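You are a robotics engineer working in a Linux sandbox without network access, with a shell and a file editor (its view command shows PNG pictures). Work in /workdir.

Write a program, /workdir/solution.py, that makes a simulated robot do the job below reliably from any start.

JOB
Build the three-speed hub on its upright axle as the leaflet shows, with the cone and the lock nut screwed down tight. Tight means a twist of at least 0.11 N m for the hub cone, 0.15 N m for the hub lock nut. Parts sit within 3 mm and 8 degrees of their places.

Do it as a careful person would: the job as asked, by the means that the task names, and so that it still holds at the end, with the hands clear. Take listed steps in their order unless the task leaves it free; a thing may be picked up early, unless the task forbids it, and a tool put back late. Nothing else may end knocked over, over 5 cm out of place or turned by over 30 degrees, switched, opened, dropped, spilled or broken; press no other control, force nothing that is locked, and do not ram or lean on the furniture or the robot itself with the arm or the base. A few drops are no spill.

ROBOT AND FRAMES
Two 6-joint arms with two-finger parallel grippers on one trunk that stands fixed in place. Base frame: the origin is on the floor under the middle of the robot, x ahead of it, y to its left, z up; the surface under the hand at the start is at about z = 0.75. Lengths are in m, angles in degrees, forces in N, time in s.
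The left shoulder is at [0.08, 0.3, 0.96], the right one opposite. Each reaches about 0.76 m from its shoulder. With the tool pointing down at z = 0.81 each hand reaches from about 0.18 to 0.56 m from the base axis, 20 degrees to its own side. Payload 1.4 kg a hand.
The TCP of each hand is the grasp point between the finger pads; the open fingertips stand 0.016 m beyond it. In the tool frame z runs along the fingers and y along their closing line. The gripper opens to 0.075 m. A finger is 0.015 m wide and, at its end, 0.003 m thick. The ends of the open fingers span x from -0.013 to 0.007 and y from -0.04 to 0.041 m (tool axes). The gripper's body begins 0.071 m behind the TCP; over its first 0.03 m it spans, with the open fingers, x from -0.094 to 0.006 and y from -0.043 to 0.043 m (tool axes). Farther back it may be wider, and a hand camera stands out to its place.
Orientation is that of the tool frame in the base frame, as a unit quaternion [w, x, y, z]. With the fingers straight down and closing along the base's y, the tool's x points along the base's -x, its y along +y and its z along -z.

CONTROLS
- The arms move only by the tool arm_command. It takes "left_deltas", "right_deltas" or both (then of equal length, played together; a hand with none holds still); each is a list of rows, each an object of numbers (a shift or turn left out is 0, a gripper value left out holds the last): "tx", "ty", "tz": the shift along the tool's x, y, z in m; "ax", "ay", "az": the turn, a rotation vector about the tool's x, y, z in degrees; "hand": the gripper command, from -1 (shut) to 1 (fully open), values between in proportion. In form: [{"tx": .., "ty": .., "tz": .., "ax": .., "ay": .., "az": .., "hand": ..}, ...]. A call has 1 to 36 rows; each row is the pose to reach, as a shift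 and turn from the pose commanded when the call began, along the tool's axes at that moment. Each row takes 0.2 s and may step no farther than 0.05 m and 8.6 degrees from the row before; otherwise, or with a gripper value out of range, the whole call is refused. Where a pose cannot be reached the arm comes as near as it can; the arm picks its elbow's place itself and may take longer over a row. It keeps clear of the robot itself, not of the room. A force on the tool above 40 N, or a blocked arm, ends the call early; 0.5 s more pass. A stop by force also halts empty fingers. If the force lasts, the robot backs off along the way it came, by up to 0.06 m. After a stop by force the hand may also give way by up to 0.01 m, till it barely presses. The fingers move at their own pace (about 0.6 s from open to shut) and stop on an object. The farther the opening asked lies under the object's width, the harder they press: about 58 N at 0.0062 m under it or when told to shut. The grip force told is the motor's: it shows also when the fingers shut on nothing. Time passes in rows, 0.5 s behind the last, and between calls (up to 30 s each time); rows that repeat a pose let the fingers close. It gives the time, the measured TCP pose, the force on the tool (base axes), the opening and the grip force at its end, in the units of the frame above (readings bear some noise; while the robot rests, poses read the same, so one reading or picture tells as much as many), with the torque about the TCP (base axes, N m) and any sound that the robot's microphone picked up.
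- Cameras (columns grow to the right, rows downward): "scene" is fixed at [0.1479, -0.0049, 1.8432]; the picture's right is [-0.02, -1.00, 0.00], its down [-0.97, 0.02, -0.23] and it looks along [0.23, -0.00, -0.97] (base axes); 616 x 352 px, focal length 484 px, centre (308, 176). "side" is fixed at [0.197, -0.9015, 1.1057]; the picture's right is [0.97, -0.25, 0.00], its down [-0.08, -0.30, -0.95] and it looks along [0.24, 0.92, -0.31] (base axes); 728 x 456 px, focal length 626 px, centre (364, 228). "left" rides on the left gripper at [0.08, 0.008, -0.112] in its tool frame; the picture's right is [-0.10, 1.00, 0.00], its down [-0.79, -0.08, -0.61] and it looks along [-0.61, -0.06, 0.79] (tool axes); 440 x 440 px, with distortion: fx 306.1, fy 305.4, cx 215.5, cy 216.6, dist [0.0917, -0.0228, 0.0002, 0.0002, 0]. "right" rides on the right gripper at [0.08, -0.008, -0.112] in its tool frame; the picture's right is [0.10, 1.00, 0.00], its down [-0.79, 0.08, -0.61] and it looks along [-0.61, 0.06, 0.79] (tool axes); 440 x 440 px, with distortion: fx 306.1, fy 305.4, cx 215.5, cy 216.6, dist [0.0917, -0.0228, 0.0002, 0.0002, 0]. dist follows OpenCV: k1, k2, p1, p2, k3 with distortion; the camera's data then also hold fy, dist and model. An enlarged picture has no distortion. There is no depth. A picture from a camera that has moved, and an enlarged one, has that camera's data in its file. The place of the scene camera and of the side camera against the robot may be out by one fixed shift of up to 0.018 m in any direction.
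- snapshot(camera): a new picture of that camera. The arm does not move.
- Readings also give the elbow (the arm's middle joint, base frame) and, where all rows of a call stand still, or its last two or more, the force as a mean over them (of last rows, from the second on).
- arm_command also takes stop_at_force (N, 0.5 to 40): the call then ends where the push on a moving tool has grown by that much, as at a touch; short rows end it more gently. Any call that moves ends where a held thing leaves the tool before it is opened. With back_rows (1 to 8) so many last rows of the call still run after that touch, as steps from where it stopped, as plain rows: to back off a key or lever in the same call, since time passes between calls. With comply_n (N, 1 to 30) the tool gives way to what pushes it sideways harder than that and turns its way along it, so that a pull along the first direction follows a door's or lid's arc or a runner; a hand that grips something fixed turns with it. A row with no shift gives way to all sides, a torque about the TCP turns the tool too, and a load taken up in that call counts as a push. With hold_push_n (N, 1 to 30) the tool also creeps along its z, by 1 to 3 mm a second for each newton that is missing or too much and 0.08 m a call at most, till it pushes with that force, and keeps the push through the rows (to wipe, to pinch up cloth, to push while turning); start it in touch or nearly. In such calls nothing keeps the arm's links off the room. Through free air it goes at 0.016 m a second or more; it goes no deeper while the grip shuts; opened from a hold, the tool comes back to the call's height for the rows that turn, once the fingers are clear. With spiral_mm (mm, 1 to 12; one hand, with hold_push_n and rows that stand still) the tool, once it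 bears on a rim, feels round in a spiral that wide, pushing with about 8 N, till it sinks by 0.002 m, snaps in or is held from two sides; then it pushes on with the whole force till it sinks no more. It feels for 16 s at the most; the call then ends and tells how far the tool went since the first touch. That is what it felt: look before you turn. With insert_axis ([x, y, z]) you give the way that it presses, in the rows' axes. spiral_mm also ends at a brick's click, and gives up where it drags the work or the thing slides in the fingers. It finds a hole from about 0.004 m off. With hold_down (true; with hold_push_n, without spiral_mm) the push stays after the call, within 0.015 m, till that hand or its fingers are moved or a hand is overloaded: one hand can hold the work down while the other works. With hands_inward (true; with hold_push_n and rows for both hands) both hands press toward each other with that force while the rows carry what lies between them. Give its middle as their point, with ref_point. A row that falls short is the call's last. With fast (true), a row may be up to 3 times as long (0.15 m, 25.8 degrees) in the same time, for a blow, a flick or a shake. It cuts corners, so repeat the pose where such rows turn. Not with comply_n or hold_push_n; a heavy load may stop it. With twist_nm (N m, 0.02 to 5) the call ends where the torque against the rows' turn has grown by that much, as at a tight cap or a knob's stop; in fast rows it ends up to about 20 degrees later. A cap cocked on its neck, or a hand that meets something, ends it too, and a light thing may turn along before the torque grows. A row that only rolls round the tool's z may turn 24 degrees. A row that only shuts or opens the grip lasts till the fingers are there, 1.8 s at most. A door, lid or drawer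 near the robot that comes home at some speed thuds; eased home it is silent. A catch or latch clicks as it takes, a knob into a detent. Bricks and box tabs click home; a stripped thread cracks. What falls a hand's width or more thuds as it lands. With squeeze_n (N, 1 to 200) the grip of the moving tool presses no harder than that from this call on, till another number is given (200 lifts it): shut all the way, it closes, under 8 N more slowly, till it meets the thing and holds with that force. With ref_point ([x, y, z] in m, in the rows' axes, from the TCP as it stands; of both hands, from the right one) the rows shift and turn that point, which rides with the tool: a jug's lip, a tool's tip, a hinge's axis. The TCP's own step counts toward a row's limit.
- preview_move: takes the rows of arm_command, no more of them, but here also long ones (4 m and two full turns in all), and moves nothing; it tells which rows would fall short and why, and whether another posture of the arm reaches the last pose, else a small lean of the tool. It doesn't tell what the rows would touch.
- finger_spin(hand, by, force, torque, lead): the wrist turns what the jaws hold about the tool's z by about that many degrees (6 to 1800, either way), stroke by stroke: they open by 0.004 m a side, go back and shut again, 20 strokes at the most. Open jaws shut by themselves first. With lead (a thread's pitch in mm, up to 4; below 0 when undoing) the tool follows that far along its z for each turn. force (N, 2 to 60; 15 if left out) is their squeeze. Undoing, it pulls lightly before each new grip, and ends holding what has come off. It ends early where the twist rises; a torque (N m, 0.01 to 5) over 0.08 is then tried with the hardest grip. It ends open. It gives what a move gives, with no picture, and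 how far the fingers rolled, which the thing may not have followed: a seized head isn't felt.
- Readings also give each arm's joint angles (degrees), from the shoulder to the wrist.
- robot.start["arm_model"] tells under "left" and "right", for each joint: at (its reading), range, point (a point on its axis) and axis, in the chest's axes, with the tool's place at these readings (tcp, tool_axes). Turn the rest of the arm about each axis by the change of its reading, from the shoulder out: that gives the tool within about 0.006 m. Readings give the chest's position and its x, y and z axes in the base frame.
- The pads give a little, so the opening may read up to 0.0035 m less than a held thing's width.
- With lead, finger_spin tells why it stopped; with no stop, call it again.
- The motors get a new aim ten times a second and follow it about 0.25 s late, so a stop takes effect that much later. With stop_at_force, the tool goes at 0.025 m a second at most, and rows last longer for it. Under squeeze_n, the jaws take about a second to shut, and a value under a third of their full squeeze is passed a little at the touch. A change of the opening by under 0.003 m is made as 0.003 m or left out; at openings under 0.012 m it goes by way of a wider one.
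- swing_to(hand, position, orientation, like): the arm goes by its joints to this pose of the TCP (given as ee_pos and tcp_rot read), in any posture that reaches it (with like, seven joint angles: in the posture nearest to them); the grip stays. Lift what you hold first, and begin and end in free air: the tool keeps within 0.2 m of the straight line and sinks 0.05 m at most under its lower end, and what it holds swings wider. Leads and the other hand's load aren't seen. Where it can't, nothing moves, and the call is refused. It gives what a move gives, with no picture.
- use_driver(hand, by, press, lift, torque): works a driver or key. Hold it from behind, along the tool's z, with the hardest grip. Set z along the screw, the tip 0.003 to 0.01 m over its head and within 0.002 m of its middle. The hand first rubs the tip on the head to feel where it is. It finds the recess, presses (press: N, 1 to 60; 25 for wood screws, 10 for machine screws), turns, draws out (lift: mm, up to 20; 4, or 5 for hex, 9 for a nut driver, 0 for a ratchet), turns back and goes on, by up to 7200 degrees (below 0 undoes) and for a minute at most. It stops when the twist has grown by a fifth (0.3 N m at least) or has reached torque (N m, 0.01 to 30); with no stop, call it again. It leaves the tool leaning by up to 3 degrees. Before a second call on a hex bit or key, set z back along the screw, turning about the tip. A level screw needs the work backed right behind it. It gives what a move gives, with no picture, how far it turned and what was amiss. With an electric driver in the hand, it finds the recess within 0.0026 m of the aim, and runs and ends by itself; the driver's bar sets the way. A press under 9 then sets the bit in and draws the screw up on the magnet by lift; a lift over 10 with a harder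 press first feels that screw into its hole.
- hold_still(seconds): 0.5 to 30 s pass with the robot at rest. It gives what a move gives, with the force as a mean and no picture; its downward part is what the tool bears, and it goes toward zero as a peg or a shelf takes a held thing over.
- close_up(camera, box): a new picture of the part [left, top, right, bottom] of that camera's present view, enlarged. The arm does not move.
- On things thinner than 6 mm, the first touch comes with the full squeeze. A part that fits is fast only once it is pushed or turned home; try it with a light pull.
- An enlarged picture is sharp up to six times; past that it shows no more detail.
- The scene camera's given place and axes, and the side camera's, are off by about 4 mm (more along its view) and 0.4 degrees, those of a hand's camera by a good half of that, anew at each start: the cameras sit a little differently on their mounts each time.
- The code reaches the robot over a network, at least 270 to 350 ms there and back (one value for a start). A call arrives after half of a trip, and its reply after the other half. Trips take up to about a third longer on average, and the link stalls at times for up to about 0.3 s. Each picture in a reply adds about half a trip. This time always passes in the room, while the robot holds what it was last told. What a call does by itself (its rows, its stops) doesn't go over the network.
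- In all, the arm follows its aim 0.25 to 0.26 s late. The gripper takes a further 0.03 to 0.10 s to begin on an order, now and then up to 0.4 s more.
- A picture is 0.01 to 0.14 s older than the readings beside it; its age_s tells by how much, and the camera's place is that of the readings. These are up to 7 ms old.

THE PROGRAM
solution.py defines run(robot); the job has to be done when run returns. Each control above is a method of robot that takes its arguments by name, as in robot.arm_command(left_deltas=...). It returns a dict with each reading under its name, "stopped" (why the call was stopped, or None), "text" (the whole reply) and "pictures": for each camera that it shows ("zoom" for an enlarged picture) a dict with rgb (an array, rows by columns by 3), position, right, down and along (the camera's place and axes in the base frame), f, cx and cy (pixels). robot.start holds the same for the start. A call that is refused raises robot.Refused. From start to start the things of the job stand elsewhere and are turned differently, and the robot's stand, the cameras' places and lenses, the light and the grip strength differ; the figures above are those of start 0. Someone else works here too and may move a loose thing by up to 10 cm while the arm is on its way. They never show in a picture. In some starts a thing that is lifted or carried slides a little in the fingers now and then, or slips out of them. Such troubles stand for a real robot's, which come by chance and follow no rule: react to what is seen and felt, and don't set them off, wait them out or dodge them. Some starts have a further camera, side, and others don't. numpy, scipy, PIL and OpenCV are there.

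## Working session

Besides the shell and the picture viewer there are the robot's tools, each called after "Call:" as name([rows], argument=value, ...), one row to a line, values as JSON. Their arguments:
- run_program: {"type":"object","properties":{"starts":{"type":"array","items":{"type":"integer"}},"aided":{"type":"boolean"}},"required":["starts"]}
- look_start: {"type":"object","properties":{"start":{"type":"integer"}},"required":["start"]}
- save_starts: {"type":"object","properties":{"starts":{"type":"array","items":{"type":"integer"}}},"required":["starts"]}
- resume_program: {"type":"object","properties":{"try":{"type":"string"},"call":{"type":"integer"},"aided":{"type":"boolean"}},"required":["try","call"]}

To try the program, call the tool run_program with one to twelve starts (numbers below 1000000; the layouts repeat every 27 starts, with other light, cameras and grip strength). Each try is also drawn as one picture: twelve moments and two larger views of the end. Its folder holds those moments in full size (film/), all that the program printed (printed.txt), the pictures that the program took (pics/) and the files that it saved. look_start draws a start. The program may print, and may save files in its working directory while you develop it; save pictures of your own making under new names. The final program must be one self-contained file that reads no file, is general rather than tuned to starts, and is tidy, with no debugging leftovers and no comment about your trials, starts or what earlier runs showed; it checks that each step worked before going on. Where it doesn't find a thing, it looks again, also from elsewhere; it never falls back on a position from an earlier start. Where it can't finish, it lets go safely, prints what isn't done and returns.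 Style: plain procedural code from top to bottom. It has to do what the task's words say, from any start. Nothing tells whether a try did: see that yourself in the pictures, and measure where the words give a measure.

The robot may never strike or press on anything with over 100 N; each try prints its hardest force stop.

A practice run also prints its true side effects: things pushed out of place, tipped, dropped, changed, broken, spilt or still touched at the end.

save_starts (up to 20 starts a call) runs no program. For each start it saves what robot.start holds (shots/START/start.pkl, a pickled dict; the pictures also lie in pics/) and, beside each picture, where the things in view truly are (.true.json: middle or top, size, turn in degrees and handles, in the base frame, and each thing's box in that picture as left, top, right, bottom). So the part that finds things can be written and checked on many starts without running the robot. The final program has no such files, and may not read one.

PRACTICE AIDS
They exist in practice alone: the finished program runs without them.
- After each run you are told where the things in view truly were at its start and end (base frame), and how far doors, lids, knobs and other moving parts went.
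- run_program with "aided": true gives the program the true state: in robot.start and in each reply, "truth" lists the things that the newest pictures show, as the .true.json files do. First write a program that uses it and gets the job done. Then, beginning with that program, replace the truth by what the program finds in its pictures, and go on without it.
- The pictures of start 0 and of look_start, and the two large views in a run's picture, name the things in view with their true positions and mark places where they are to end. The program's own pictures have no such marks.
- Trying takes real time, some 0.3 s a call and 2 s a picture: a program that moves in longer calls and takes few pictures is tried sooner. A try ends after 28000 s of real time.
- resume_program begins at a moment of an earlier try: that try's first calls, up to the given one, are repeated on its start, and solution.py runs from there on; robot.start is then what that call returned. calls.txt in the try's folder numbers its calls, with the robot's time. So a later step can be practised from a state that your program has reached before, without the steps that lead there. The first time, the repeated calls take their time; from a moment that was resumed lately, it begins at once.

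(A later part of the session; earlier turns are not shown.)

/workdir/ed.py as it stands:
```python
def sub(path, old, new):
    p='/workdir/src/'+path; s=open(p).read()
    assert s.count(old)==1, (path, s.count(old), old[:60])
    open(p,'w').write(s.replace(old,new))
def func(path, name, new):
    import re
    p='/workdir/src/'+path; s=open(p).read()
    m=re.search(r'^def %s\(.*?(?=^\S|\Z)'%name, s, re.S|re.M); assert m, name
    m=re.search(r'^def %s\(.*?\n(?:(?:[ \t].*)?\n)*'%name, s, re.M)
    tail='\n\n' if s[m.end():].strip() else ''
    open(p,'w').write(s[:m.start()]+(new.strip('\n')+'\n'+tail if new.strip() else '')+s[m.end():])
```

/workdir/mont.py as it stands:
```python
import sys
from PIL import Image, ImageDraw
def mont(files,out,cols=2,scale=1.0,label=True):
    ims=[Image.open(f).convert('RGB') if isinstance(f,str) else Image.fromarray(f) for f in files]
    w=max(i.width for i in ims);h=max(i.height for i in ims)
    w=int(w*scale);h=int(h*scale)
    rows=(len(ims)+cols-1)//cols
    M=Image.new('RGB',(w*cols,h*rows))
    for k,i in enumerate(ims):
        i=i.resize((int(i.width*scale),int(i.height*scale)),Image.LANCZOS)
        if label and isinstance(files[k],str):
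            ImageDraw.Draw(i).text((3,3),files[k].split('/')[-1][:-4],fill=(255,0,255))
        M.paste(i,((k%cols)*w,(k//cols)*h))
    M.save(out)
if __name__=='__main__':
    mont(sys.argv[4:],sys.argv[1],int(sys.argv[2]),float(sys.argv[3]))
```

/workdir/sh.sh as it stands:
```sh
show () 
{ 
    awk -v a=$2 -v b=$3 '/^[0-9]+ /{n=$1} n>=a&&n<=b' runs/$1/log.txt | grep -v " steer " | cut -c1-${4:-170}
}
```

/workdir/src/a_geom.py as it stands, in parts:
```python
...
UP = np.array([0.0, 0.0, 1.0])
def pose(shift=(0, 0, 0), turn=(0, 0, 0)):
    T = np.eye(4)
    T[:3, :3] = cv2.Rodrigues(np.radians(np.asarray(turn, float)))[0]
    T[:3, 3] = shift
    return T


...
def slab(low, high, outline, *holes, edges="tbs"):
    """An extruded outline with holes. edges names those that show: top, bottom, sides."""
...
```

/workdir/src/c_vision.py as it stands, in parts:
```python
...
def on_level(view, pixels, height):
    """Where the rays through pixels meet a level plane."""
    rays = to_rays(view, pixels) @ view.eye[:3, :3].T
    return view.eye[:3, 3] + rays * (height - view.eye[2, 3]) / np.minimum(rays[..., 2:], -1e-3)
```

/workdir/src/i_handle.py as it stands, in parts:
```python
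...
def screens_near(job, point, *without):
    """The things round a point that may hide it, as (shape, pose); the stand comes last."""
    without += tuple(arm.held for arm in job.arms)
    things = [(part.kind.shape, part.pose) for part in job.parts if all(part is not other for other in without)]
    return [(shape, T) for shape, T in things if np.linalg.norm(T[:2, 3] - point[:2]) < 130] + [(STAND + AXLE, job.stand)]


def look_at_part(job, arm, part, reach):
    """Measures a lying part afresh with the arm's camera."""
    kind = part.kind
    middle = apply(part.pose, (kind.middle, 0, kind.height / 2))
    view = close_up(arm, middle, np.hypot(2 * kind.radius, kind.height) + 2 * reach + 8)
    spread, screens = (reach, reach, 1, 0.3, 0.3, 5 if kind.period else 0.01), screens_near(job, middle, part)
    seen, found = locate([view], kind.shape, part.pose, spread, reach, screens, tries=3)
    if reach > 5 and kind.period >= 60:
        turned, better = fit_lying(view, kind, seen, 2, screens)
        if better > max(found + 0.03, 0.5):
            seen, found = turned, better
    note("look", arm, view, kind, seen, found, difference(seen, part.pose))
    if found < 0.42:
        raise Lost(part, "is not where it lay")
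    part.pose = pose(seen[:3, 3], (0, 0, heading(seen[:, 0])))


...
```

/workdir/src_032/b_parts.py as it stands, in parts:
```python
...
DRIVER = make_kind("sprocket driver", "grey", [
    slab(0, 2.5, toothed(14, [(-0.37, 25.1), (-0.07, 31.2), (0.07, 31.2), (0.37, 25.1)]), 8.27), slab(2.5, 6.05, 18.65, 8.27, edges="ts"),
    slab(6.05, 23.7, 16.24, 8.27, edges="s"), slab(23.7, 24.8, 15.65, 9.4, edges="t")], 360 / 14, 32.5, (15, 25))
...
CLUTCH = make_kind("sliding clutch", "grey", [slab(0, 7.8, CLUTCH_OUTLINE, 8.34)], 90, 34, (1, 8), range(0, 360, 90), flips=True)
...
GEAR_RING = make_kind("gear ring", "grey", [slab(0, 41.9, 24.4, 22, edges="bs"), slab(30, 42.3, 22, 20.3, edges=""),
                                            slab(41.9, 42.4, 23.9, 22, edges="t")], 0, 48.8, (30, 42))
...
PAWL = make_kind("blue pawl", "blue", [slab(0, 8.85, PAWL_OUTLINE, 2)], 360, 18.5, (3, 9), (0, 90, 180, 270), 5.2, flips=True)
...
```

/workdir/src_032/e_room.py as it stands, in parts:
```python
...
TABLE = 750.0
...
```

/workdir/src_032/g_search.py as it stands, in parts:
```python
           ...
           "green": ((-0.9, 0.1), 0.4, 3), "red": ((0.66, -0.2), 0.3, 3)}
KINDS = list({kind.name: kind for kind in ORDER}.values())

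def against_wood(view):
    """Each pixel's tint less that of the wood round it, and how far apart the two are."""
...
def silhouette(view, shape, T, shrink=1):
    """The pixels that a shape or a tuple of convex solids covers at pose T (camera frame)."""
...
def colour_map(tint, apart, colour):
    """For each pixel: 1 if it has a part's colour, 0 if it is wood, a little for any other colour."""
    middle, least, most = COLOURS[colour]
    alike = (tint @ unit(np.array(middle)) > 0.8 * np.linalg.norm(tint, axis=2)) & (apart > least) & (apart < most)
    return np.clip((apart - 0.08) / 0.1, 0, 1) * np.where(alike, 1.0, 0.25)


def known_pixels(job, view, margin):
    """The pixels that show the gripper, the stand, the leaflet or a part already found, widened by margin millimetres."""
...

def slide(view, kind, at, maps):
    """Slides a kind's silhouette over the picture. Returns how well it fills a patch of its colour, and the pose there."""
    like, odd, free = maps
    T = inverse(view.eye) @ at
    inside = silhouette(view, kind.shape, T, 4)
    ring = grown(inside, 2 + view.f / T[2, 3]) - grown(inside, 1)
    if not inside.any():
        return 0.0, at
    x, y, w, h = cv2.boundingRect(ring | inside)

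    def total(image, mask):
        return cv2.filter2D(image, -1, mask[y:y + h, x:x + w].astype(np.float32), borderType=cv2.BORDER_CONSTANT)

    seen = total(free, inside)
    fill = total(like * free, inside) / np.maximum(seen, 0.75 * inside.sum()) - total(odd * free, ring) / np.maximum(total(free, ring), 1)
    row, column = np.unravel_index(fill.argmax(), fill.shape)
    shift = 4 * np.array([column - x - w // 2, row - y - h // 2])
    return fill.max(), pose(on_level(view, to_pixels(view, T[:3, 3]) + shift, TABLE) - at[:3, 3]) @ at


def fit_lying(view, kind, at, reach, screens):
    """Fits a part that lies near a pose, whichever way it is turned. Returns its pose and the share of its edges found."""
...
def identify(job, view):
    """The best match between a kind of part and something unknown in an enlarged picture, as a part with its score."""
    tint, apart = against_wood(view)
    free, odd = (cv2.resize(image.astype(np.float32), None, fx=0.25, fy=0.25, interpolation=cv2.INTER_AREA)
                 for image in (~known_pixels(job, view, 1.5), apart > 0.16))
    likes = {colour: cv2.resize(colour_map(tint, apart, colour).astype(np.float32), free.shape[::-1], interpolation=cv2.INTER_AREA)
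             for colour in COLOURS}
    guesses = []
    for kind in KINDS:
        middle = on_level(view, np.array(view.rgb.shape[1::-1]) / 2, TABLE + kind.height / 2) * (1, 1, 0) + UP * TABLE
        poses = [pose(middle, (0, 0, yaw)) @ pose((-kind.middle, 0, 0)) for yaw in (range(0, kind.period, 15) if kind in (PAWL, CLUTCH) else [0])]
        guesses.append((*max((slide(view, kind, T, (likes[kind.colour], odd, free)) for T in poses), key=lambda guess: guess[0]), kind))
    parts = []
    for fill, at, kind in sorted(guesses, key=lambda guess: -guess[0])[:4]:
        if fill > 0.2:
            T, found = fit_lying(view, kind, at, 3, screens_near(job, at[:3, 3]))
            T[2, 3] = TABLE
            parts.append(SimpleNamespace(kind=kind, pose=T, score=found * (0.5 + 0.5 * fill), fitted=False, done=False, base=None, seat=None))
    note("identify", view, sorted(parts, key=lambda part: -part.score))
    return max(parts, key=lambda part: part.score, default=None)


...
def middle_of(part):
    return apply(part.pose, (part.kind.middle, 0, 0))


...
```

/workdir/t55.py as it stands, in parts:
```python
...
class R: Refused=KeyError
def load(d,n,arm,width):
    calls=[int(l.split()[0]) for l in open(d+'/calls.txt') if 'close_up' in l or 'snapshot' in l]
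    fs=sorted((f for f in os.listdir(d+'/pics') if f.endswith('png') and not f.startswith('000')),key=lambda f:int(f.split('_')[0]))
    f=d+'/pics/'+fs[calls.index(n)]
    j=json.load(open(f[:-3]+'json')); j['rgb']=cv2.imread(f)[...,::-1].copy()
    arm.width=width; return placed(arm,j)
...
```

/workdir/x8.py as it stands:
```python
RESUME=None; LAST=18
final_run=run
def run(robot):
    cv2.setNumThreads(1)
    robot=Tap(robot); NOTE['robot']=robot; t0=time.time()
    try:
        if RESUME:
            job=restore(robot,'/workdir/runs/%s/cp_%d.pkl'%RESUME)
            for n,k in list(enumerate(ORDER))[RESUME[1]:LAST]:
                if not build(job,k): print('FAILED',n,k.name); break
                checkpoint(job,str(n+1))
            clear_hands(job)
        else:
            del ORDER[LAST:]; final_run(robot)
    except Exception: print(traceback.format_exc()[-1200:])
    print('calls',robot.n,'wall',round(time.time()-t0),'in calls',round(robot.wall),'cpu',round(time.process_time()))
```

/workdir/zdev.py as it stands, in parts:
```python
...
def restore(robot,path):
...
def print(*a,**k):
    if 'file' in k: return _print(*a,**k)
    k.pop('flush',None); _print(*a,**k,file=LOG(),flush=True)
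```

```bash
cd /workdir; cat src/i_handle.py | sed -n 271,510p
```

```text
def measure(job, arm, base=None):
    """Sees the held part and what it goes onto (the axle, or the part base) with both cameras. Tells how clear it was."""
    watcher, kind = other_arm(job, arm), arm.held.kind
    focus = apply(tool_now(arm) @ arm.grip, (kind.middle, 0, kind.height / 2 - 6))
    field = max(2 * kind.radius + 18, kind.height + 32, 0 if base is None else 56)
    own, other = close_up(arm, focus, field), close_up(watcher, focus, field + 20)
    screens = screens_near(job, focus, base)[:-1]
    centred = job.stand if base is None else pose((*job.stand[:2, 3], TABLE + SEATS[base.kind.name]), (0, 0, heading(base.pose[:, 0])))

    def unpack(x):
        tool = pose(x[6:9]) @ own.tool
        return tool, nudged(tool @ arm.grip, x[:6]), centred if base is None else nudged(centred, x[12:])

    def layout(x):
        tool, held, target = unpack(x)
        entries = []
        for view, eye in ((own, tool @ arm.mount), (other, pose(x[9:12]) @ watcher.bias @ other.eye)):
            back = inverse(eye)
            shapes = [(kind.shape, back @ held), (AXLE, back @ job.stand)] + ([] if base is None else [(base.kind.shape, back @ target)])
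            covers = [(shape, back @ T) for shape, T in screens] + [view.hand] + ([] if view is own else [(own.hand[0], back @ tool)])
            entries += [(view, shape, T, covers + shapes[:k] + shapes[k + 1:]) for k, (shape, T) in enumerate(shapes)]
        return entries

    spread = np.r_[0.6, 0.6, 0.6, [1.5 * tilt_freedom(kind)] * 2, 1.5 if kind.period else 0.01, 1.5, 1.5, 1.5, 0.4, 0.4, 0.4,
                   [] if base is None else (0.3, 0.3, 0.3, 0.2, 0.2, 2)]
    fit = fit_edges(layout, spread, np.r_[np.zeros(6), arm.bias[:3, 3], np.zeros(len(spread) - 9)])
    note("first", fit[0][6:9], np.array(fit[2]))
    x, _, found = refit_shifted(layout, spread, fit, 6, 6)
    tool, held, target = unpack(x)
    note("measure", layout(x), x, np.array(found))
    arm.bias, arm.grip = pose(x[6:9]), inverse(tool) @ held
    if base is not None:
        set_pose(job, base, target)
    return found[0]


def line_up(job, arm, height, tolerance):
    """Brings the held part upright over its seat, its underside at a height. Each try is allowed a little more."""
    part, kind = arm.held, arm.held.kind
    base = fitted(job, GUIDES[kind.name])[0] if kind.name in GUIDES else part.base
    base = base if height < AXLE_TIP else None
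    for slack in (1, 1, 1.3, 1.6, 2, 2.5, 3):
        if measure(job, arm, base) < 0.3:
            look_in_hand(job, arm)
        held, seat = held_pose(arm), job.stand if base is None else base.pose @ pose(base.kind.height * UP)
        seat = seat if part.base is None else part.base.pose @ part.seat
        error = difference(pose((*seat[:2, 3], TABLE + height), (0, 0, heading((seat if kind in (PLATE, PAWL) else held)[:, 0]))), held)
        note("line up", error)
        if np.hypot(*error[:2]) < tolerance * slack and abs(error[2]) < max(2, tolerance) and np.abs(error[3:]).max() < 1.2 * slack:
            return
        home_in(arm, inverse(arm.bias) @ nudged(held, error) @ inverse(arm.grip), 0.8 * tolerance * slack)
    raise Trouble(f"the {kind.name} can't be lined up")


def deepest(job, arm):
    """How low the held part can be brought before the hand meets the axle or the hub."""
    kind, height = arm.held.kind, held_height(arm)
    points, solids = obstacles(job, arm), gripper_solids(kind.width + FINGER_GAP)
    tool = raised(arm.bias @ tool_now(arm), -height)
    least = min(2.0, clearance(job, raised(tool, height), solids, points) - 0.5)
    while height > SEATS[kind.name] and clearance(job, raised(tool, height - 1), solids, points) > least:
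        height -= 1
    return max(height, SEATS[kind.name] + 4 * (kind is SMALL_CAGE))


def pass_gate(job, arm, gate, tolerance):
    """Gets the held part past a rim at the height gate.

    The ball ring tips in the fingers when pressed on a rim, so it is tried lightly and lined up anew before it is wiggled.
    """
    kind = arm.held.kind
    for attempt in range(5):
        line_up(job, arm, gate + 3.2, tolerance)
        line = held_pose(arm)
        height = max(gate - 5, deepest(job, arm))
        lightly = kind is BALL_RING and attempt < 3
        if lower(arm, height, 2.5, 4, 6 + attempt) if lightly else work_down(arm, height, 3, 4):
            beside = np.hypot(*(held_pose(arm) - line)[:2, 3]) > tolerance + 6
            if not beside and (kind is not BALL_RING or np.abs(look_in_hand(job, arm)[3:5]).max() < 4):
                return
        move(arm, raised(arm.aim, max(0, tool_now(arm)[2, 3] - arm.aim[2, 3]) + gate + 10 - held_height(arm)), step=6, settle=0)
        look_in_hand(job, arm)
    raise Trouble(f"the {kind.name} does not go on")


def bring_home(job, arm, gates):
    """Takes the held part through its gates down to its seat, or as near to it as the hand can go."""
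    kind = arm.held.kind
    for gate, tolerance in gates:
        if held_height(arm) > gate + 20:
            work_down(arm, gate + 7, 35, near=3)
        pass_gate(job, arm, gate, tolerance)
    if kind in (CONE, NUT):
        lower(arm, SEATS[kind.name], 7)
    else:
        work_down(arm, deepest(job, arm), 10, near=2)


def look_at_hub(job, arm, part, rise=2.0, twist=5.0):
    """Measures a part on the hub against the axle, searching within rise and twist. Returns the share of its edges found."""
    kind, other = part.kind, other_arm(job, arm)
    focus = apply(part.pose, (kind.middle, 0, kind.height / 2 + 8))
    view = close_up(arm, focus, max(2 * kind.radius, kind.height + 2 * rise) + 40)
    screens = screens_near(job, focus, part)[:-1] + [(gripper_solids(other.width, 0.8), tool_now(other))]
    spread = np.r_[0.4, 0.4, 2, 1, 1, 4 if kind.period else 0.01, np.full(3, 0.4 if at_post(arm) else 1.5)]
    bias = arm.bias if at_post(arm) else np.eye(4)
    seat = job.stand if part.base is None else part.base.pose @ part.seat
    lowest = TABLE + SEATS[kind.name]
    upright = pose((*seat[:2, 3], max(part.pose[2, 3], lowest)), (0, 0, heading(part.pose[:, 0])))

    def layout(x, start):
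        back = inverse(pose(x[6:]) @ bias @ view.eye)
        shapes = [(kind.shape, back @ nudged(start, x[:6])), (AXLE, back @ job.stand)]
        covers = [(shape, back @ T) for shape, T in screens] + [view.hand]
        return [(view, shape, T, covers + [shapes[1 - k]]) for k, (shape, T) in enumerate(shapes)]

    twist = min(twist, kind.period / 2)
    starts = [raised(upright, z) @ spin(turn) for z in np.arange(-(rise // 1.5), rise // 1.5 + 1) * 1.5
              for turn in np.arange(-(twist // 5), twist // 5 + 1) * 5 if upright[2, 3] + z > lowest - 1.6]
    starts = sorted(starts, key=lambda start: -edge_score(*layout(np.zeros(9), start)[0]))[:2]
    fits = [(start, *fit_edges(lambda x: layout(x, start), spread)) for start in starts]
    start, x, _, found = max(fits, key=lambda fit: fit[3][0])
    note("hub", layout(x, start), kind.name, np.r_[difference(nudged(start, x[:6]), job.stand)[:3], lean_of(nudged(start, x[:6])), heading(nudged(start, x[:6])[:, 0])], x[6:], np.array(found))
    if found[0] > 0.35:
        arm.bias = bias if at_post(arm) else pose(x[6:])
        set_pose(job, part, nudged(start, x[:6]))
    return found[0]


# ---------------------------------------------------------------- turning things about the axle

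def grip_pose(arm, part, yaw, pitch):
    """The tool's pose for a part on the axle: a little high, to stay off what is under it."""
    return inverse(arm.bias) @ pose(part.pose[:3, 3] + UP) @ hold_of(part.kind, yaw, pitch)


def grip_on_axle(arm, part, yaw, pitch, squeeze):
    """Shuts the fingers on a part that sits on the axle; higher up, if they catch something wider below it."""
    kind, opening, goal = part.kind, arm.opening, grip_pose(arm, part, yaw, pitch)
    for _ in range(4):
        steer(arm, goal, 1.5)
        if abs(goal[2, 3] - tool_now(arm)[2, 3]) > 1.8:
            home_in(arm, goal, 1.5, 0)
        set_fingers(arm, 0, squeeze_n=squeeze)
        note("grip", arm.width, arm.reply[arm.side + "_grasp_force"], arm.reply[arm.side + "_ft_torque"])
        if -4.5 < arm.width - kind.width < (1.2 if kind is NUT else 3):
            return
        goal = raised(goal, 1.5 if arm.width > kind.width else -1)
        set_fingers(arm, opening)
    raise Trouble(f"the fingers missed the {kind.name}")


def swing(arm, part, pitch, first, last, lead=0.0, **options):
    """Swings the hand about the axle from one heading to another, sinking by lead for each turn clockwise."""
    offset = arm.aim[:3, 3] - grip_pose(arm, part, first, pitch)[:3, 3]
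    yaws = np.linspace(first, last, int(np.ceil(abs(last - first) / 7.5)) + 1)
    poses = [pose(offset * (0, 0, 1) + UP * lead * (yaw - first) / 360) @ grip_pose(arm, part, yaw, pitch) for yaw in yaws]
    return follow(arm, between(arm, arm.aim, poses[1], 20, 8)[:-1] + poses[1:], **options) if len(poses) > 1 else True


def straddle(job, way, part, yaw):
    """Brings the open fingers down on both sides of a part that sits on the axle."""
    arm, kind = way.arm, part.kind
    park(job, other_arm(job, arm))
    set_fingers(arm, kind.width + 2 * (SWING_GAP if part.base is None or kind is PLATE else FINGER_GAP))
    arm.bias = np.eye(4)
    above = min(kind.height - kind.band[0] + 8, 14)
    travel(job, arm, raised(grip_pose(arm, part, yaw, way.pitch), above))
    look_at_hub(job, arm, part)
    steer(arm, raised(grip_pose(arm, part, yaw, way.pitch), above - 4), 1.5, 2)
    move(arm, raised(arm.aim, 5 - above), step=5, settle=0)


def stroke(job, way, part, first, last, squeeze, lead=0.0, **options):
    """Grips a part on the axle, turns it, and lets it go. Returns the turn, and whether a growing twist ended it."""
    arm, kind = way.arm, part.kind
    grip_on_axle(arm, part, first, way.pitch, squeeze)
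    start = yaw_of(tool_now(arm))
    swing(arm, part, way.pitch, first, last, lead, **options)
    turned, stopped = wrap(yaw_of(tool_now(arm)) - start), "torque grew" in (arm.reply["stopped"] or "")
    note("stroke", turned, arm.reply[arm.side + "_ft_torque"], arm.reply[arm.side + "_force"], arm.width, difference(tool_now(arm), arm.aim), arm.reply["stopped"])
    set_fingers(arm, kind.width + 2 * SWING_GAP)
    set_pose(job, part, raised(part.pose, lead * turned / 360) @ spin(turned))
    return turned, stopped


def doorway(way, yaw):
    """The heading nearest to yaw along which the hand has reach to spare for coming to the hub and leaving it."""
    middle = (way.low + way.high) / 2
    return float(np.clip(yaw, middle - 25, middle + 25))


def leave_hub(job, way, part, yaw):
    swing(way.arm, part, way.pitch, yaw, doorway(way, yaw))
    move(way.arm, raised(way.arm.aim, 16), step=8, settle=0)
    park(job, way.arm)


def turn_on_axle(job, part, angle):
    """Turns the carrier or the pawl plate by its rim."""
    way, goal = choose_swing(job, part), heading(part.pose[:, 0]) + angle
    middle = (way.low + way.high) / 2
    at = doorway(way, middle - angle / 2)
    straddle(job, way, part, at)
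    for _ in range(8):
        left = wrap(goal - heading(part.pose[:, 0]))
        if abs(left) < 5:
            break
        half = np.clip(left, way.low - way.high, way.high - way.low) / 2
        swing(way.arm, part, way.pitch, at, middle - half)
        stroke(job, way, part, middle - half, middle + half, 15)
        at = middle + half
        look_at_hub(job, way.arm, part, 0, 10)
    leave_hub(job, way, part, at)


def screw_down(job, part):
    """Screws the cone or the nut down, stroke by stroke, until it withstands the twist in two strokes running."""
    way, kind = choose_swing(job, part), part.kind
    note("swing", way.arm.side, way.pitch, way.low, way.high)
    at, tight = doorway(way, way.high), 0
    straddle(job, way, part, at)
    for _ in range(int(10 * 360 / min(way.high - way.low - 30, 120)) + 4):
        first = way.high - ((way.high - heading(part.pose[:, 0])) % 60 if kind is NUT else 0)
        swing(way.arm, part, way.pitch, at, first)
        turned, stopped = stroke(job, way, part, first, way.low, 32, LEAD, twist_nm=TWISTS[kind.name])
        at = first + turned
        look_at_hub(job, way.arm, part, 1.5, 30)
        tight = tight + 1 if stopped and (not tight or turned > -50) else int(stopped)
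        if tight == 2:
            break
    leave_hub(job, way, part, at)
    if tight < 2:
        raise Trouble(f"the {kind.name} does not come tight")
```

```bash
cd /workdir; python3 - <<'E'
from ed import *
sub('g_search.py','''        poses = [pose(middle, (0, 0, yaw)) @ pose((-kind.middle, 0, 0)) for yaw in (range(0, kind.period, 15) if kind in (PAWL, CLUTCH) else [0])]
''','''        yaws = np.arange(0, kind.period or 1, 6.5 if kind is DRIVER else 15 if kind in (PAWL, CLUTCH) else 30)
        poses = [pose(middle, (0, 0, yaw)) @ pose((-kind.middle, 0, 0)) for yaw in yaws]
''')
E
./mk.sh zdev.py x8.py; for r in 034_start56 034_start57 034_start75 034_start59 034_start63; do echo == $r; grep -B1 "not where it lay" runs/$r/log.txt | grep -v "^--" | cut -c1-150; done; python3 - <<'E'
import pickle
r=pickle.load(open('tmp/id0.pkl','rb'))
print([(x[0],x[1],round(x[4],2)) for x in r if x[2]=='gear ring' and x[4]<.5])
E
```

```text
== 034_start56
734 1052 look right pawl plate 0.07 [26.75 2.66 0.74 0.08 -0.02 -0.59]
Trouble: the pawl plate is not where it lay.
955 1378 look right hub shell 0.38 [1.66 -1.3 0.46 -0.25 -0.31 -0.]
Trouble: the hub shell is not where it lay.
985 1420 look right hub shell 0.4 [1.35 -0.75 0.73 -0.2 -0.03 -0.]
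Trouble: the hub shell is not where it lay.
1014 1458 look right hub shell 0.36 [1.84 -1.86 0.59 -0.2 -0.28 -0.]
Trouble: the hub shell is not where it lay.
1043 1495 look right hub shell 0.4 [0.48 -0.95 0.53 -0.19 -0.27 -0.]
Trouble: the hub shell is not where it lay.
1073 1533 look right hub shell 0.37 [1.03 -1.21 0.44 -0.06 0.14 -0.]
Trouble: the hub shell is not where it lay.
== 034_start57
994 1414 look right hub shell 0.1 [8.44 -13.21 0.51 0.01 -0.06 0.]
Trouble: the hub shell is not where it lay.
== 034_start75
903 1342 look right hub shell 0.14 [14.8 5.85 -0.14 -0.23 0.22 0.]
Trouble: the hub shell is not where it lay.
== 034_start59
210 316 look left brass ball ring 0.28 [58.66 -5.69 0.33 -0.07 0.2 0.]
Trouble: the brass ball ring is not where it lay.
== 034_start63
223 340 look left brass ball ring 0.41 [-0.04 -0.25 -0.21 0.43 -0.56 -0.]
Trouble: the brass ball ring is not where it lay.
238 367 look left brass ball ring 0.4 [1.24 -0.91 -0.52 0.23 -0.5 -0.]
Trouble: the brass ball ring is not where it lay.
[('032_start13', 68, np.float64(0.47)), ('032_start23', 70, np.float64(0.47)), ('034_start56', 71, np.float64(0.44)), ('034_start59', 80, np.float64(0.48)), ('034_start60', 68, np.float64(0.43)), ('034_start60', 93, np.float64(0.5)), ('034_start73', 69, np.float64(0.47))]
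```

```bash
cd /workdir; python3 mont.py m.png 3 0.9 runs/034_start56/n0955_look.jpg runs/034_start56/n1014_look.jpg runs/034_start63/n0223_look.jpg runs/034_start63/n0238_look.jpg $(ls runs/034_start60/n0068_identify*|head -1) $(ls runs/034_start56/n0071_identify*|head -1); . ./sh.sh; show 034_start56 940 990 150 | head -30; show 034_start63 215 262 150 | head -40
```

```text
940 1365 anchor left stand 0.83 [0.06 -0.57 -0.26 0.1 0.07 -0.07]
941 1365 hub pawl plate [-0.26 -0.08 91.62 0.66 -22.66] [-0.02 0.1 -0.63] [0.59 0.74]
942 1365 hub blue pawl [-14.48 5.81 99.45 0.72 -105.79] [-0.15 -0.02 -0.12] [0.74 0.78]
943 1365 hub blue pawl [-14.7 5.39 99.59 0.49 -104.69] [0.02 0. 0.08] [0.85 0.8]
CHECKPOINT 13 call 943 t 1364.6
944 1365 preview right [321.47 49.56 765.85] 50.0 45.0 3 every row is in reach
945 1365 preview right [320.68 50.34 765.85] 40.0 45.0 3 every row is in reach
946 1365 preview right [229.27 -253.76 840.49] -20.0 30.0 4 every row is in reach
947 1365 preview right [228.97 -253.65 840.23] -20.0 35.0 4 right hand would fall short: row 4 (row 4: the arm would meet the robot's body; short by 0
948 1365 preview right [230.61 -259.75 840.23] 50.0 35.0 4 every row is in reach
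949 1365 preview right [229.38 -252.78 840.23] -30.0 35.0 4 every row is in reach
950 1365 preview right [231.4 -260.3 840.23] 60.0 35.0 4 every row is in reach
951 1365 preview right [233.12 -261.37 839.85] 80.0 40.0 5 every row is in reach
952 1365 preview right [234.15 -261.46 839.85] 90.0 40.0 5 every row is in reach
952 1365 WAY hub shell right 30 340 4.0 36.82 2.96
955 1378 look right hub shell 0.38 [1.66 -1.3 0.46 -0.25 -0.31 -0.]
Trouble: the hub shell is not where it lay.
963 1394 scan right [232. -299. 1002.] 12 [170. -660. 845. 545.] [array([701., 81., 750.])] 1766
964 1394 identify 
965 1394 identify 
970 1404 scan left [202. 48. 1000.] 24 [170. -660. 845. 545.] [array([701., 81., 750.])] 739
971 1404 identify hub shell 0.58 | lock nut 0.15 |
971 1404 FOUND hub shell [234.43 -255.62] 0.0 0.58
971 1404 identify lock nut 0.13 |
972 1404 preview right [321.47 49.56 765.85] 50.0 45.0 5 right hand would fall short: row 4 (row 4: the arm would meet the other arm; short by 0.013 m
973 1404 preview right [320.68 50.34 765.85] 40.0 45.0 5 right hand would fall short: row 4, 5 (row 4: the arm would meet the other arm; short by 0.03
974 1404 preview right [229.55 -253.84 840.49] -20.0 30.0 3 every row is in reach
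975 1404 preview right [229.25 -253.73 840.23] -20.0 35.0 3 right hand would fall short: row 3 (row 3: the arm would meet the robot's body; short by 0
976 1404 preview right [230.89 -259.84 840.23] 50.0 35.0 3 every row is in reach
977 1404 preview right [229.66 -252.86 840.23] -30.0 35.0 4 every row is in reach
215 330 anchor left stand 0.73 [-0.15 1.46 -0.75 0.15 -0.01 0.04]
216 330 hub sprocket driver [0.43 0.54 29.74 0.1 0.07] [-0.43 -0.08 0.16] [0.66 0.82]
217 330 hub sprocket driver [0.42 -0.07 29.64 0.34 0.12] [-0.2 0.18 0.15] [0.6 0.81]
CHECKPOINT 2 call 217 t 329.6
217 330 WAY brass ball ring left 50 350 4.0 -19.8 1.48
220 337 look left brass ball ring 0.54 [0.46 0.81 1.17 0.32 -0.36 0.]
223 340 look left brass ball ring 0.41 [-0.04 -0.25 -0.21 0.43 -0.56 -0.]
Trouble: the brass ball ring is not where it lay.
231 355 scan left [234. 300. 1001.] 24 [175. -515. 895. 470.] [array([718., -90., 750.])] 2284
232 355 identify brass ball ring 0.65 | planet gear 0.12 |
232 355 FOUND brass ball ring [393.59 261.79] -0.0 0.65
232 355 identify 
232 355 WAY brass ball ring left 50 350 4.0 -19.8 2.18
235 364 look left brass ball ring 0.53 [0.17 -0.48 1.25 0.38 -0.29 0.]
238 367 look left brass ball ring 0.4 [1.24 -0.91 -0.52 0.23 -0.5 -0.]
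Trouble: the brass ball ring is not where it lay.
244 377 scan left [232. 300. 1000.] 25 [175. -515. 895. 470.] [array([718., -90., 750.])] 2282
245 377 identify brass ball ring 0.65 | planet gear 0.13 |
245 377 FOUND brass ball ring [393.17 261.44] -0.0 0.65
245 377 identify 
245 377 WAY brass ball ring left 50 350 4.0 -19.8 2.88
248 386 look left brass ball ring 0.52 [0.69 0.11 1.28 0.39 -0.18 0.]
254 392 look left brass ball ring 0.43 [0. -0.72 -0.38 -0. -0.45 -0.]
255 395 width 47.8 58.1
257 396 hand left brass ball ring 0.46 [-0.02 -0.16 -0.56 0.1 -0.3 0.]
257 396 adrift left False [-5.81 0.95 -6.48 0.17 1.4 -0.]
262 409 anchor right stand 0.79 [-0.37 1.07 -0.03 -0.16 0.06 0.12]
```

View /workdir/m.png

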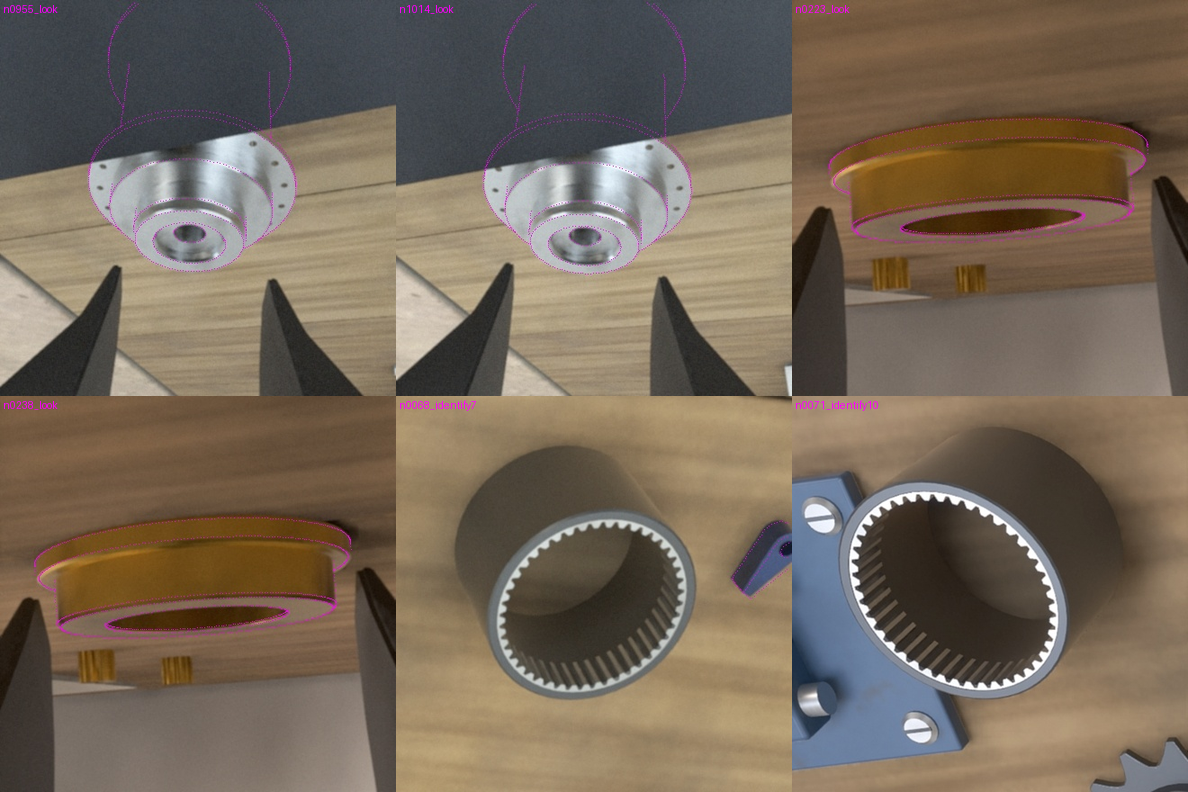

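```bash
cd /workdir; python3 - <<'E'
import glob,re,numpy as np
lo=[]
for d in sorted(glob.glob('runs/03[24]_start*')+glob.glob('runs/030_start*')):
    L=open(d+'/log.txt').read().split('\n')
    for k,l in enumerate(L):
        m=re.match(r'(\d+) \d+ look (\w+) (.*?) ([\d.]+) \[(.*)\]',l)
        if m and float(m[4])<.47:
            v=np.array(m[5].split(),float); lo.append((float(m[4]),d[5:],m[1],m[3],round(np.hypot(*v[:2]),1)))
for x in sorted(lo): print(x)
# wrong-kind scores
w=[]
for d in sorted(glob.glob('runs/03[24]_start*')):
    L=open(d+'/log.txt').read().split('\n')
    for k,l in enumerate(L):
        if ' identify ' in l:
            e=re.findall(r'([a-z ]+?) ([\d.]+) \|',l.split(' identify ')[1])
            if 'FOUND' not in L[k+1] and e and float(e[0][1])>.27: w.append((float(e[0][1]),d[5:],l.split()[0],e[0][0]))
for x in sorted(w): print(x)
E
```

```text
(0.01, '030_start14', '777', 'blue pawl', np.float64(24.1))
(0.05, '034_start60', '438', 'sliding clutch', np.float64(1.2))
(0.06, '030_start17', '494', 'planet gear', np.float64(33.1))
(0.06, '032_start15', '654', 'pawl plate', np.float64(25.8))
(0.07, '034_start56', '734', 'pawl plate', np.float64(26.9))
(0.1, '034_start57', '994', 'hub shell', np.float64(15.7))
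(0.14, '034_start75', '903', 'hub shell', np.float64(15.9))
(0.16, '032_start24', '151', 'large ball cage', np.float64(33.4))
(0.2, '032_start11', '245', 'brass ball ring', np.float64(52.9))
(0.21, '030_start12', '1159', 'hub shell', np.float64(13.8))
(0.28, '034_start59', '210', 'brass ball ring', np.float64(58.9))
(0.36, '034_start56', '1014', 'hub shell', np.float64(2.6))
(0.37, '034_start56', '1073', 'hub shell', np.float64(1.6))
(0.38, '034_start56', '955', 'hub shell', np.float64(2.1))
(0.4, '034_start56', '1043', 'hub shell', np.float64(1.1))
(0.4, '034_start56', '985', 'hub shell', np.float64(1.5))
(0.4, '034_start63', '238', 'brass ball ring', np.float64(1.5))
(0.41, '034_start63', '223', 'brass ball ring', np.float64(0.3))
(0.43, '034_start55', '247', 'brass ball ring', np.float64(1.1))
(0.43, '034_start63', '254', 'brass ball ring', np.float64(0.7))
(0.45, '030_start12', '239', 'brass ball ring', np.float64(0.8))
(0.45, '030_start12', '317', 'red spring', np.float64(2.2))
(0.45, '034_start64', '216', 'brass ball ring', np.float64(1.4))
(0.28, '032_start16', '109', 'blue pawl')
(0.29, '034_start63', '74', 'lock nut')
(0.32, '034_start56', '70', 'lock nut')
(0.34, '032_start14', '72', 'blue pawl')
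(0.35, '032_start26', '68', 'blue pawl')
(0.39, '034_start64', '82', 'planet gear')
(0.43, '032_start25', '68', 'planet gear')
(0.43, '034_start60', '68', 'gear ring')
(0.44, '034_start59', '72', 'planet gear')
(0.44, '034_start75', '91', 'red spring')
```

```bash
cd /workdir; cat > t66.py <<'E'
exec(open('t55.py').read().split("def dataset")[0])
def note(*a): pass
ims=[]
for d in sorted(glob.glob('runs/034_start*')+glob.glob('runs/032_start*')):
    job=restore(R(),d+'/cp_0.pkl'); parts=list(job.parts)
    L=open(d+'/log.txt').read().split('CHECKPOINT 0')[0].split('\n')
    ns=sorted({int(l.split()[0]) for l in L if ' identify ' in l})
    G=[p for p in parts if p.kind is GEAR_RING]
    if not G: print(d,'none'); continue
    p=G[0]; job.parts=[q for q in parts if q is not p]
    for n in ns:
        arm=job.arms[1 if 'left' in [l for l in L if ' scan ' in l and int(l.split()[0])<n][-1] else 0]
        view=load(d,n,arm,0)
        c=on_level(view,np.array(view.rgb.shape[1::-1])/2,TABLE+20)
        if np.linalg.norm((middle_of(p)-c)[:2])>40: continue
        tint, apart = against_wood(view)
        free, odd = (cv2.resize(image.astype(np.float32), None, fx=0.25, fy=0.25, interpolation=cv2.INTER_AREA) for image in (~known_pixels(job, view, 1.5), apart > 0.16))
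        like=cv2.resize(colour_map(tint, apart, 'grey').astype(np.float32), free.shape[::-1], interpolation=cv2.INTER_AREA)
        middle = on_level(view, np.array(view.rgb.shape[1::-1]) / 2, TABLE + 21) * (1, 1, 0) + UP * TABLE
        row=[]
        for kind in (GEAR_RING,SimpleNamespace(shape=[slab(41.9,42.4,24.2,21)])):
            fill,at=slide(view,kind,pose(middle),(like,odd,free))
            T,f=fit_lying(view,GEAR_RING,at,3,screens_near(job,at[:3,3]))
            row+=[fill,np.linalg.norm((at-p.pose)[:2,3]),f]
        print(d[5:],n,np.array(row))
E
python3 t66.py; grep -n "gear ring" runs/034_start57/log.txt | head -5
```

```text
032_start0 91 [0.48 2.4  0.68 0.81 0.64 0.68]
032_start0 98 [0.61 1.56 0.7  0.67 1.47 0.7 ]
032_start11 131 [0.74 0.57 0.71 0.59 1.97 0.71]
032_start13 68 [0.29 0.73 0.73 0.92 1.23 0.73]
032_start14 101 [0.61 1.67 0.72 0.78 3.2  0.72]
032_start15 98 [0.84 0.5  0.65 0.56 1.86 0.65]
032_start16 86 [0.86 2.29 0.79 0.46 3.85 0.79]
032_start18 72 [0.48 0.93 0.78 0.84 1.99 0.78]
032_start22 106 [0.48 0.99 0.72 0.83 1.1  0.72]
032_start23 70 [0.35 0.55 0.7  0.95 1.47 0.7 ]
032_start24 118 [0.41 1.02 0.71 0.86 1.56 0.71]
032_start25 101 [0.9  2.29 0.71 0.49 3.76 0.71]
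032_start26 68 [0.68 0.37 0.69 0.68 1.38 0.69]
034_start55 88 [0.62 0.37 0.64 0.73 2.19 0.63]
034_start56 71 [0.24 3.86 0.71 0.84 1.89 0.71]
runs/034_start57 none
034_start58 85 [0.57 0.7  0.7  0.74 3.32 0.7 ]
034_start59 80 [0.29 1.   0.74 0.91 2.03 0.74]
034_start60 68 [0.38 2.05 0.63 0.89 3.2  0.63]
034_start60 93 [0.56 0.56 0.64 0.77 3.33 0.63]
034_start61 70 [0.31 1.95 0.76 0.79 1.77 0.76]
034_start62 80 [0.59 1.12 0.72 0.86 0.85 0.72]
034_start63 82 [0.93 2.86 0.73 0.4  4.67 0.73]
034_start64 91 [0.88 1.19 0.79 0.51 2.99 0.79]
034_start73 69 [0.47 0.54 0.64 0.86 2.08 0.64]
034_start75 82 [0.49 0.28 0.74 0.95 1.3  0.74]
2:68 84 identify hub shell 0.57 | gear ring 0.19 |
49:98 131 identify sprocket driver 0.59 | gear ring 0.08 |
68:129 185 MISSING ['gear ring'] 17 STAND [388.13 -61.21]
429:730 1010 identify gear ring 0.47 | lock nut 0.19 |
430:730 1010 FOUND gear ring [398.07 -143.49] 0.0 0.47
```

```bash
cd /workdir; grep " scan " runs/034_start57/log.txt | cut -c1-80; python3 mont.py m.png 2 0.65 $(ls runs/034_start57/n*_scan.jpg | head -6)
```

```text
67 84 scan right [349. -300. 1000.] 1 [280. -555. 780. 40.] [] 23785
80 104 scan left [283. 241. 1000.] 0 [175. -555. 785. 420.] [] 17095
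90 119 scan right [455. -194. 1002.] 24 [175. -555. 825. 420.] [array([693., 1.,
92 124 scan right [226. -344. 1000.] 0 [170. -555. 825. 420.] [array([693., 1., 
97 131 scan left [223. 137. 998.] 12 [170. -555. 825. 420.] [array([693., 1., 75
102 140 scan left [232. 299. 1001.] 0 [170. -555. 825. 425.] [array([693., 1., 7
104 144 scan left [468. 299. 1001.] 24 [170. -555. 830. 425.] [array([693., 1., 
108 150 scan right [471. -300. 1001.] 12 [170. -555. 830. 425.] [array([693., 6.
110 154 scan right [468. -536. 1004.] 24 [170. -555. 830. 425.] [array([693., 6.
114 161 scan left [469. 299. 1002.] 13 [170. -555. 830. 425.] [array([693., 6., 
118 168 scan right [227. -344. 1000.] 0 [170. -555. 830. 425.] [array([693., 6.,
121 172 scan right [471. -301. 1001.] 12 [170. -555. 830. 425.] [array([693., 6.
125 179 scan left [470. 299. 1000.] 12 [170. -555. 830. 425.] [array([693., 6., 
129 185 scan right [226. -343. 1000.] 0 [170. -555. 830. 425.] [array([693., 6.,
718 994 scan left [265. 95. 1000.] 12 [170. -555. 830. 425.] [array([693., 6., 7
720 997 scan left [284. 238. 999.] 0 [170. -555. 830. 425.] [array([693., 6., 75
725 1006 scan right [349. -298. 999.] 24 [170. -555. 830. 425.] [array([693., 6.
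728 1010 scan right [226. -344. 1000.] 0 [170. -555. 830. 425.] [array([693., 6.
1003 1429 scan right [410. -300. 1001.] 12 [170. -555. 830. 425.] [array([693., 
```

View /workdir/m.png

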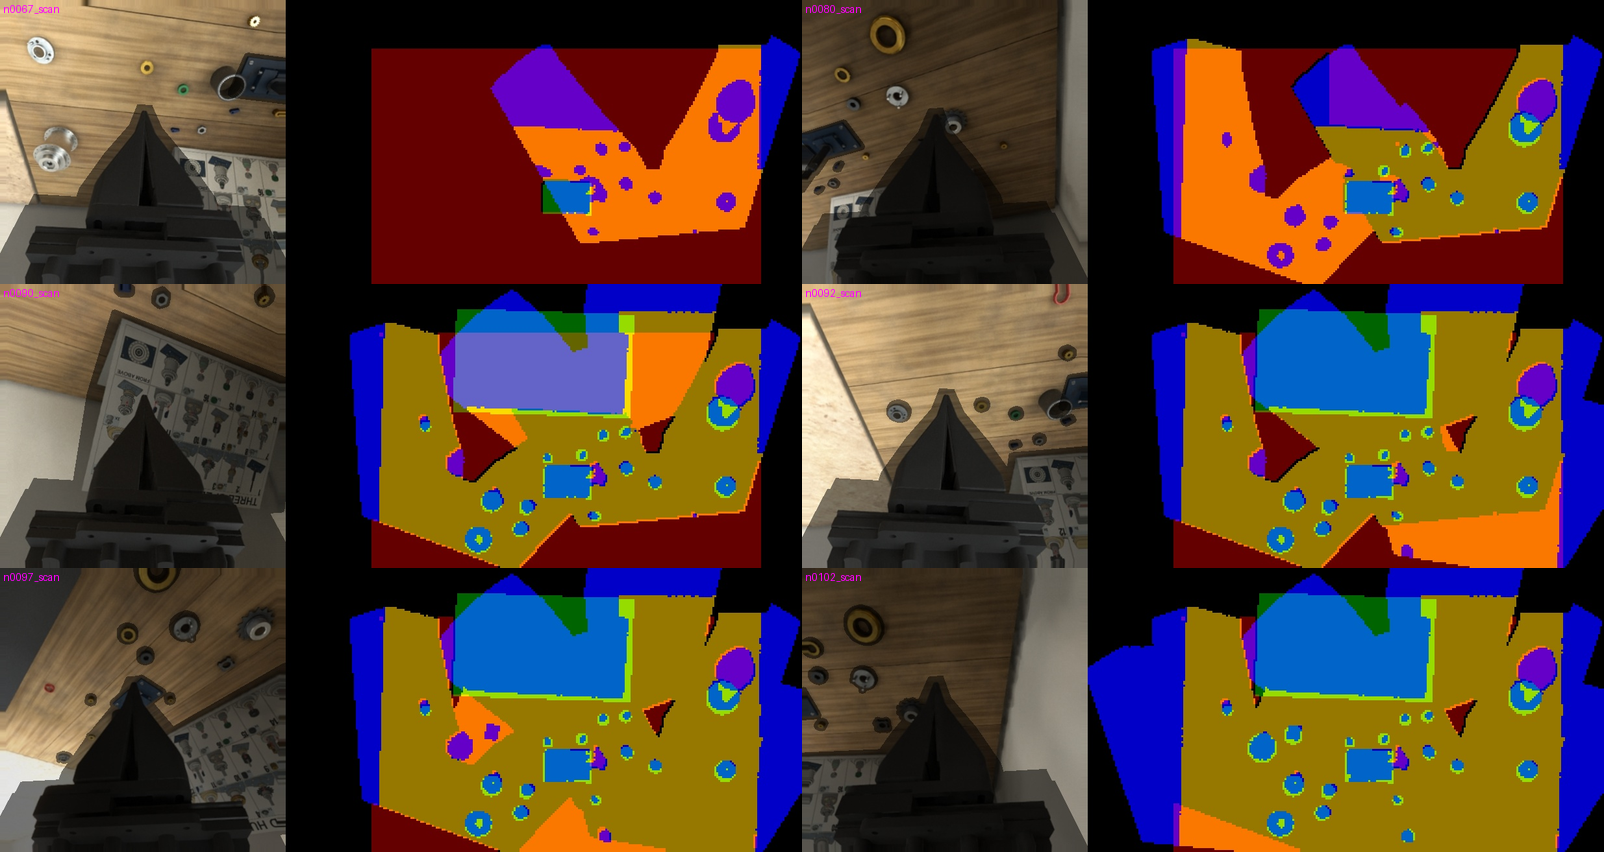

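```bash
cd /workdir; python3 - <<'E'
from ed import *
sub('g_search.py','''def slide(view, kind, at, maps):
    """Slides a kind's silhouette''','''def slide(view, shape, at, maps):
    """Slides a shape's silhouette''')
sub('g_search.py','inside = silhouette(view, kind.shape, T, 4)','inside = silhouette(view, shape, T, 4)')
sub('g_search.py','''        poses = [pose(middle, (0, 0, yaw)) @ pose((-kind.middle, 0, 0)) for yaw in yaws]
        guesses.append((*max((slide(view, kind, T, (likes[kind.colour], odd, free)) for T in poses), key=lambda guess: guess[0]), kind))
''','''        slid = [slide(view, shape, pose(middle, (0, 0, yaw)) @ pose((-kind.middle, 0, 0)), (likes[kind.colour], odd, free))
                for yaw in yaws for shape in [kind.shape] + [GEAR_RING_TOP] * (kind is GEAR_RING)]
        guesses.append((*max(slid, key=lambda guess: guess[0]), kind))
''')
sub('g_search.py','''KINDS = list(''','''# The gear ring's wall may mirror the wood, so that only its top stands out.
GEAR_RING_TOP = [slab(41.9, 42.4, 24.2, 21)]
KINDS = list(''')
sub('i_handle.py','''    if found < 0.42:
''','''    if found < (0.3 if np.linalg.norm((seen - part.pose)[:2, 3]) < 5 else 0.42):
''')
E
./mk.sh zdev.py x8.py; time python3 t65.py tmp/id1.pkl
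cat > t67.py <<'E'
exec(open('t55.py').read().split("def dataset")[0])
def note(*a): pass
d='runs/034_start57'
job=restore(R(),d+'/cp_0.pkl')
L=open(d+'/log.txt').read().split('CHECKPOINT 0')[0].split('\n')
for n in sorted({int(l.split()[0]) for l in L if ' identify ' in l}):
    arm=job.arms[1 if 'left' in [l for l in L if ' scan ' in l and int(l.split()[0])<n][-1] else 0]
    view=load(d,n,arm,0); c=on_level(view,np.array(view.rgb.shape[1::-1])/2,TABLE+20)
    if np.linalg.norm(c[:2]-(398,-143))<60:
        r=identify(job,view); print(n,c,round(view.f),r and (r.kind.name,r.score))
E
python3 t67.py
```

```text
large ball cage  n 20 ok 20 [0.69 0.74 0.74 0.78] cpu 0.55 []
sprocket driver  n 23 ok 23 [0.59 0.62 0.65 0.69] cpu 0.96 []
brass ball ring  n 24 ok 24 [0.66 0.72 0.75 0.77] cpu 0.56 []
red spring       n 20 ok 20 [0.62 0.66 0.69 0.76] cpu 0.41 []
sliding clutch   n 21 ok 21 [0.59 0.63 0.7  0.74] cpu 1.09 []
planet carrier   n 23 ok 23 [0.57 0.59 0.63 0.69] cpu 1.18 []
planet gear      n 49 ok 49 [0.54 0.56 0.6  0.68] cpu 0.51 []
gear ring        n 24 ok 24 [0.58 0.6  0.65 0.72] cpu 0.72 []
pawl plate       n 22 ok 22 [0.6  0.62 0.65 0.69] cpu 1.13 []
blue pawl        n 32 ok 32 [0.7  0.77 0.78 0.84] cpu 0.55 []
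hub shell        n 16 ok 16 [0.59 0.62 0.63 0.77] cpu 0.57 []
small ball cage  n 20 ok 20 [0.71 0.73 0.74 0.79] cpu 0.55 []
hub cone         n 23 ok 23 [0.51 0.55 0.59 0.65] cpu 0.94 []
green spacer     n 22 ok 22 [0.69 0.7  0.72 0.77] cpu 0.48 []
lock nut         n 20 ok 20 [0.57 0.62 0.65 0.8 ] cpu 0.63 []
70 [ 405.36 -138.21  770.  ] 1731 ('gear ring', np.float64(0.7066667650865414))
93 [ 408.11 -136.94  770.  ] 1675 ('gear ring', np.float64(0.6434323626916618))
119 [ 407.18 -138.19  770.  ] 1652 ('gear ring', np.float64(0.6505928381218523))
real	2m16.631s
user	4m25.083s
sys	0m1.619s
```

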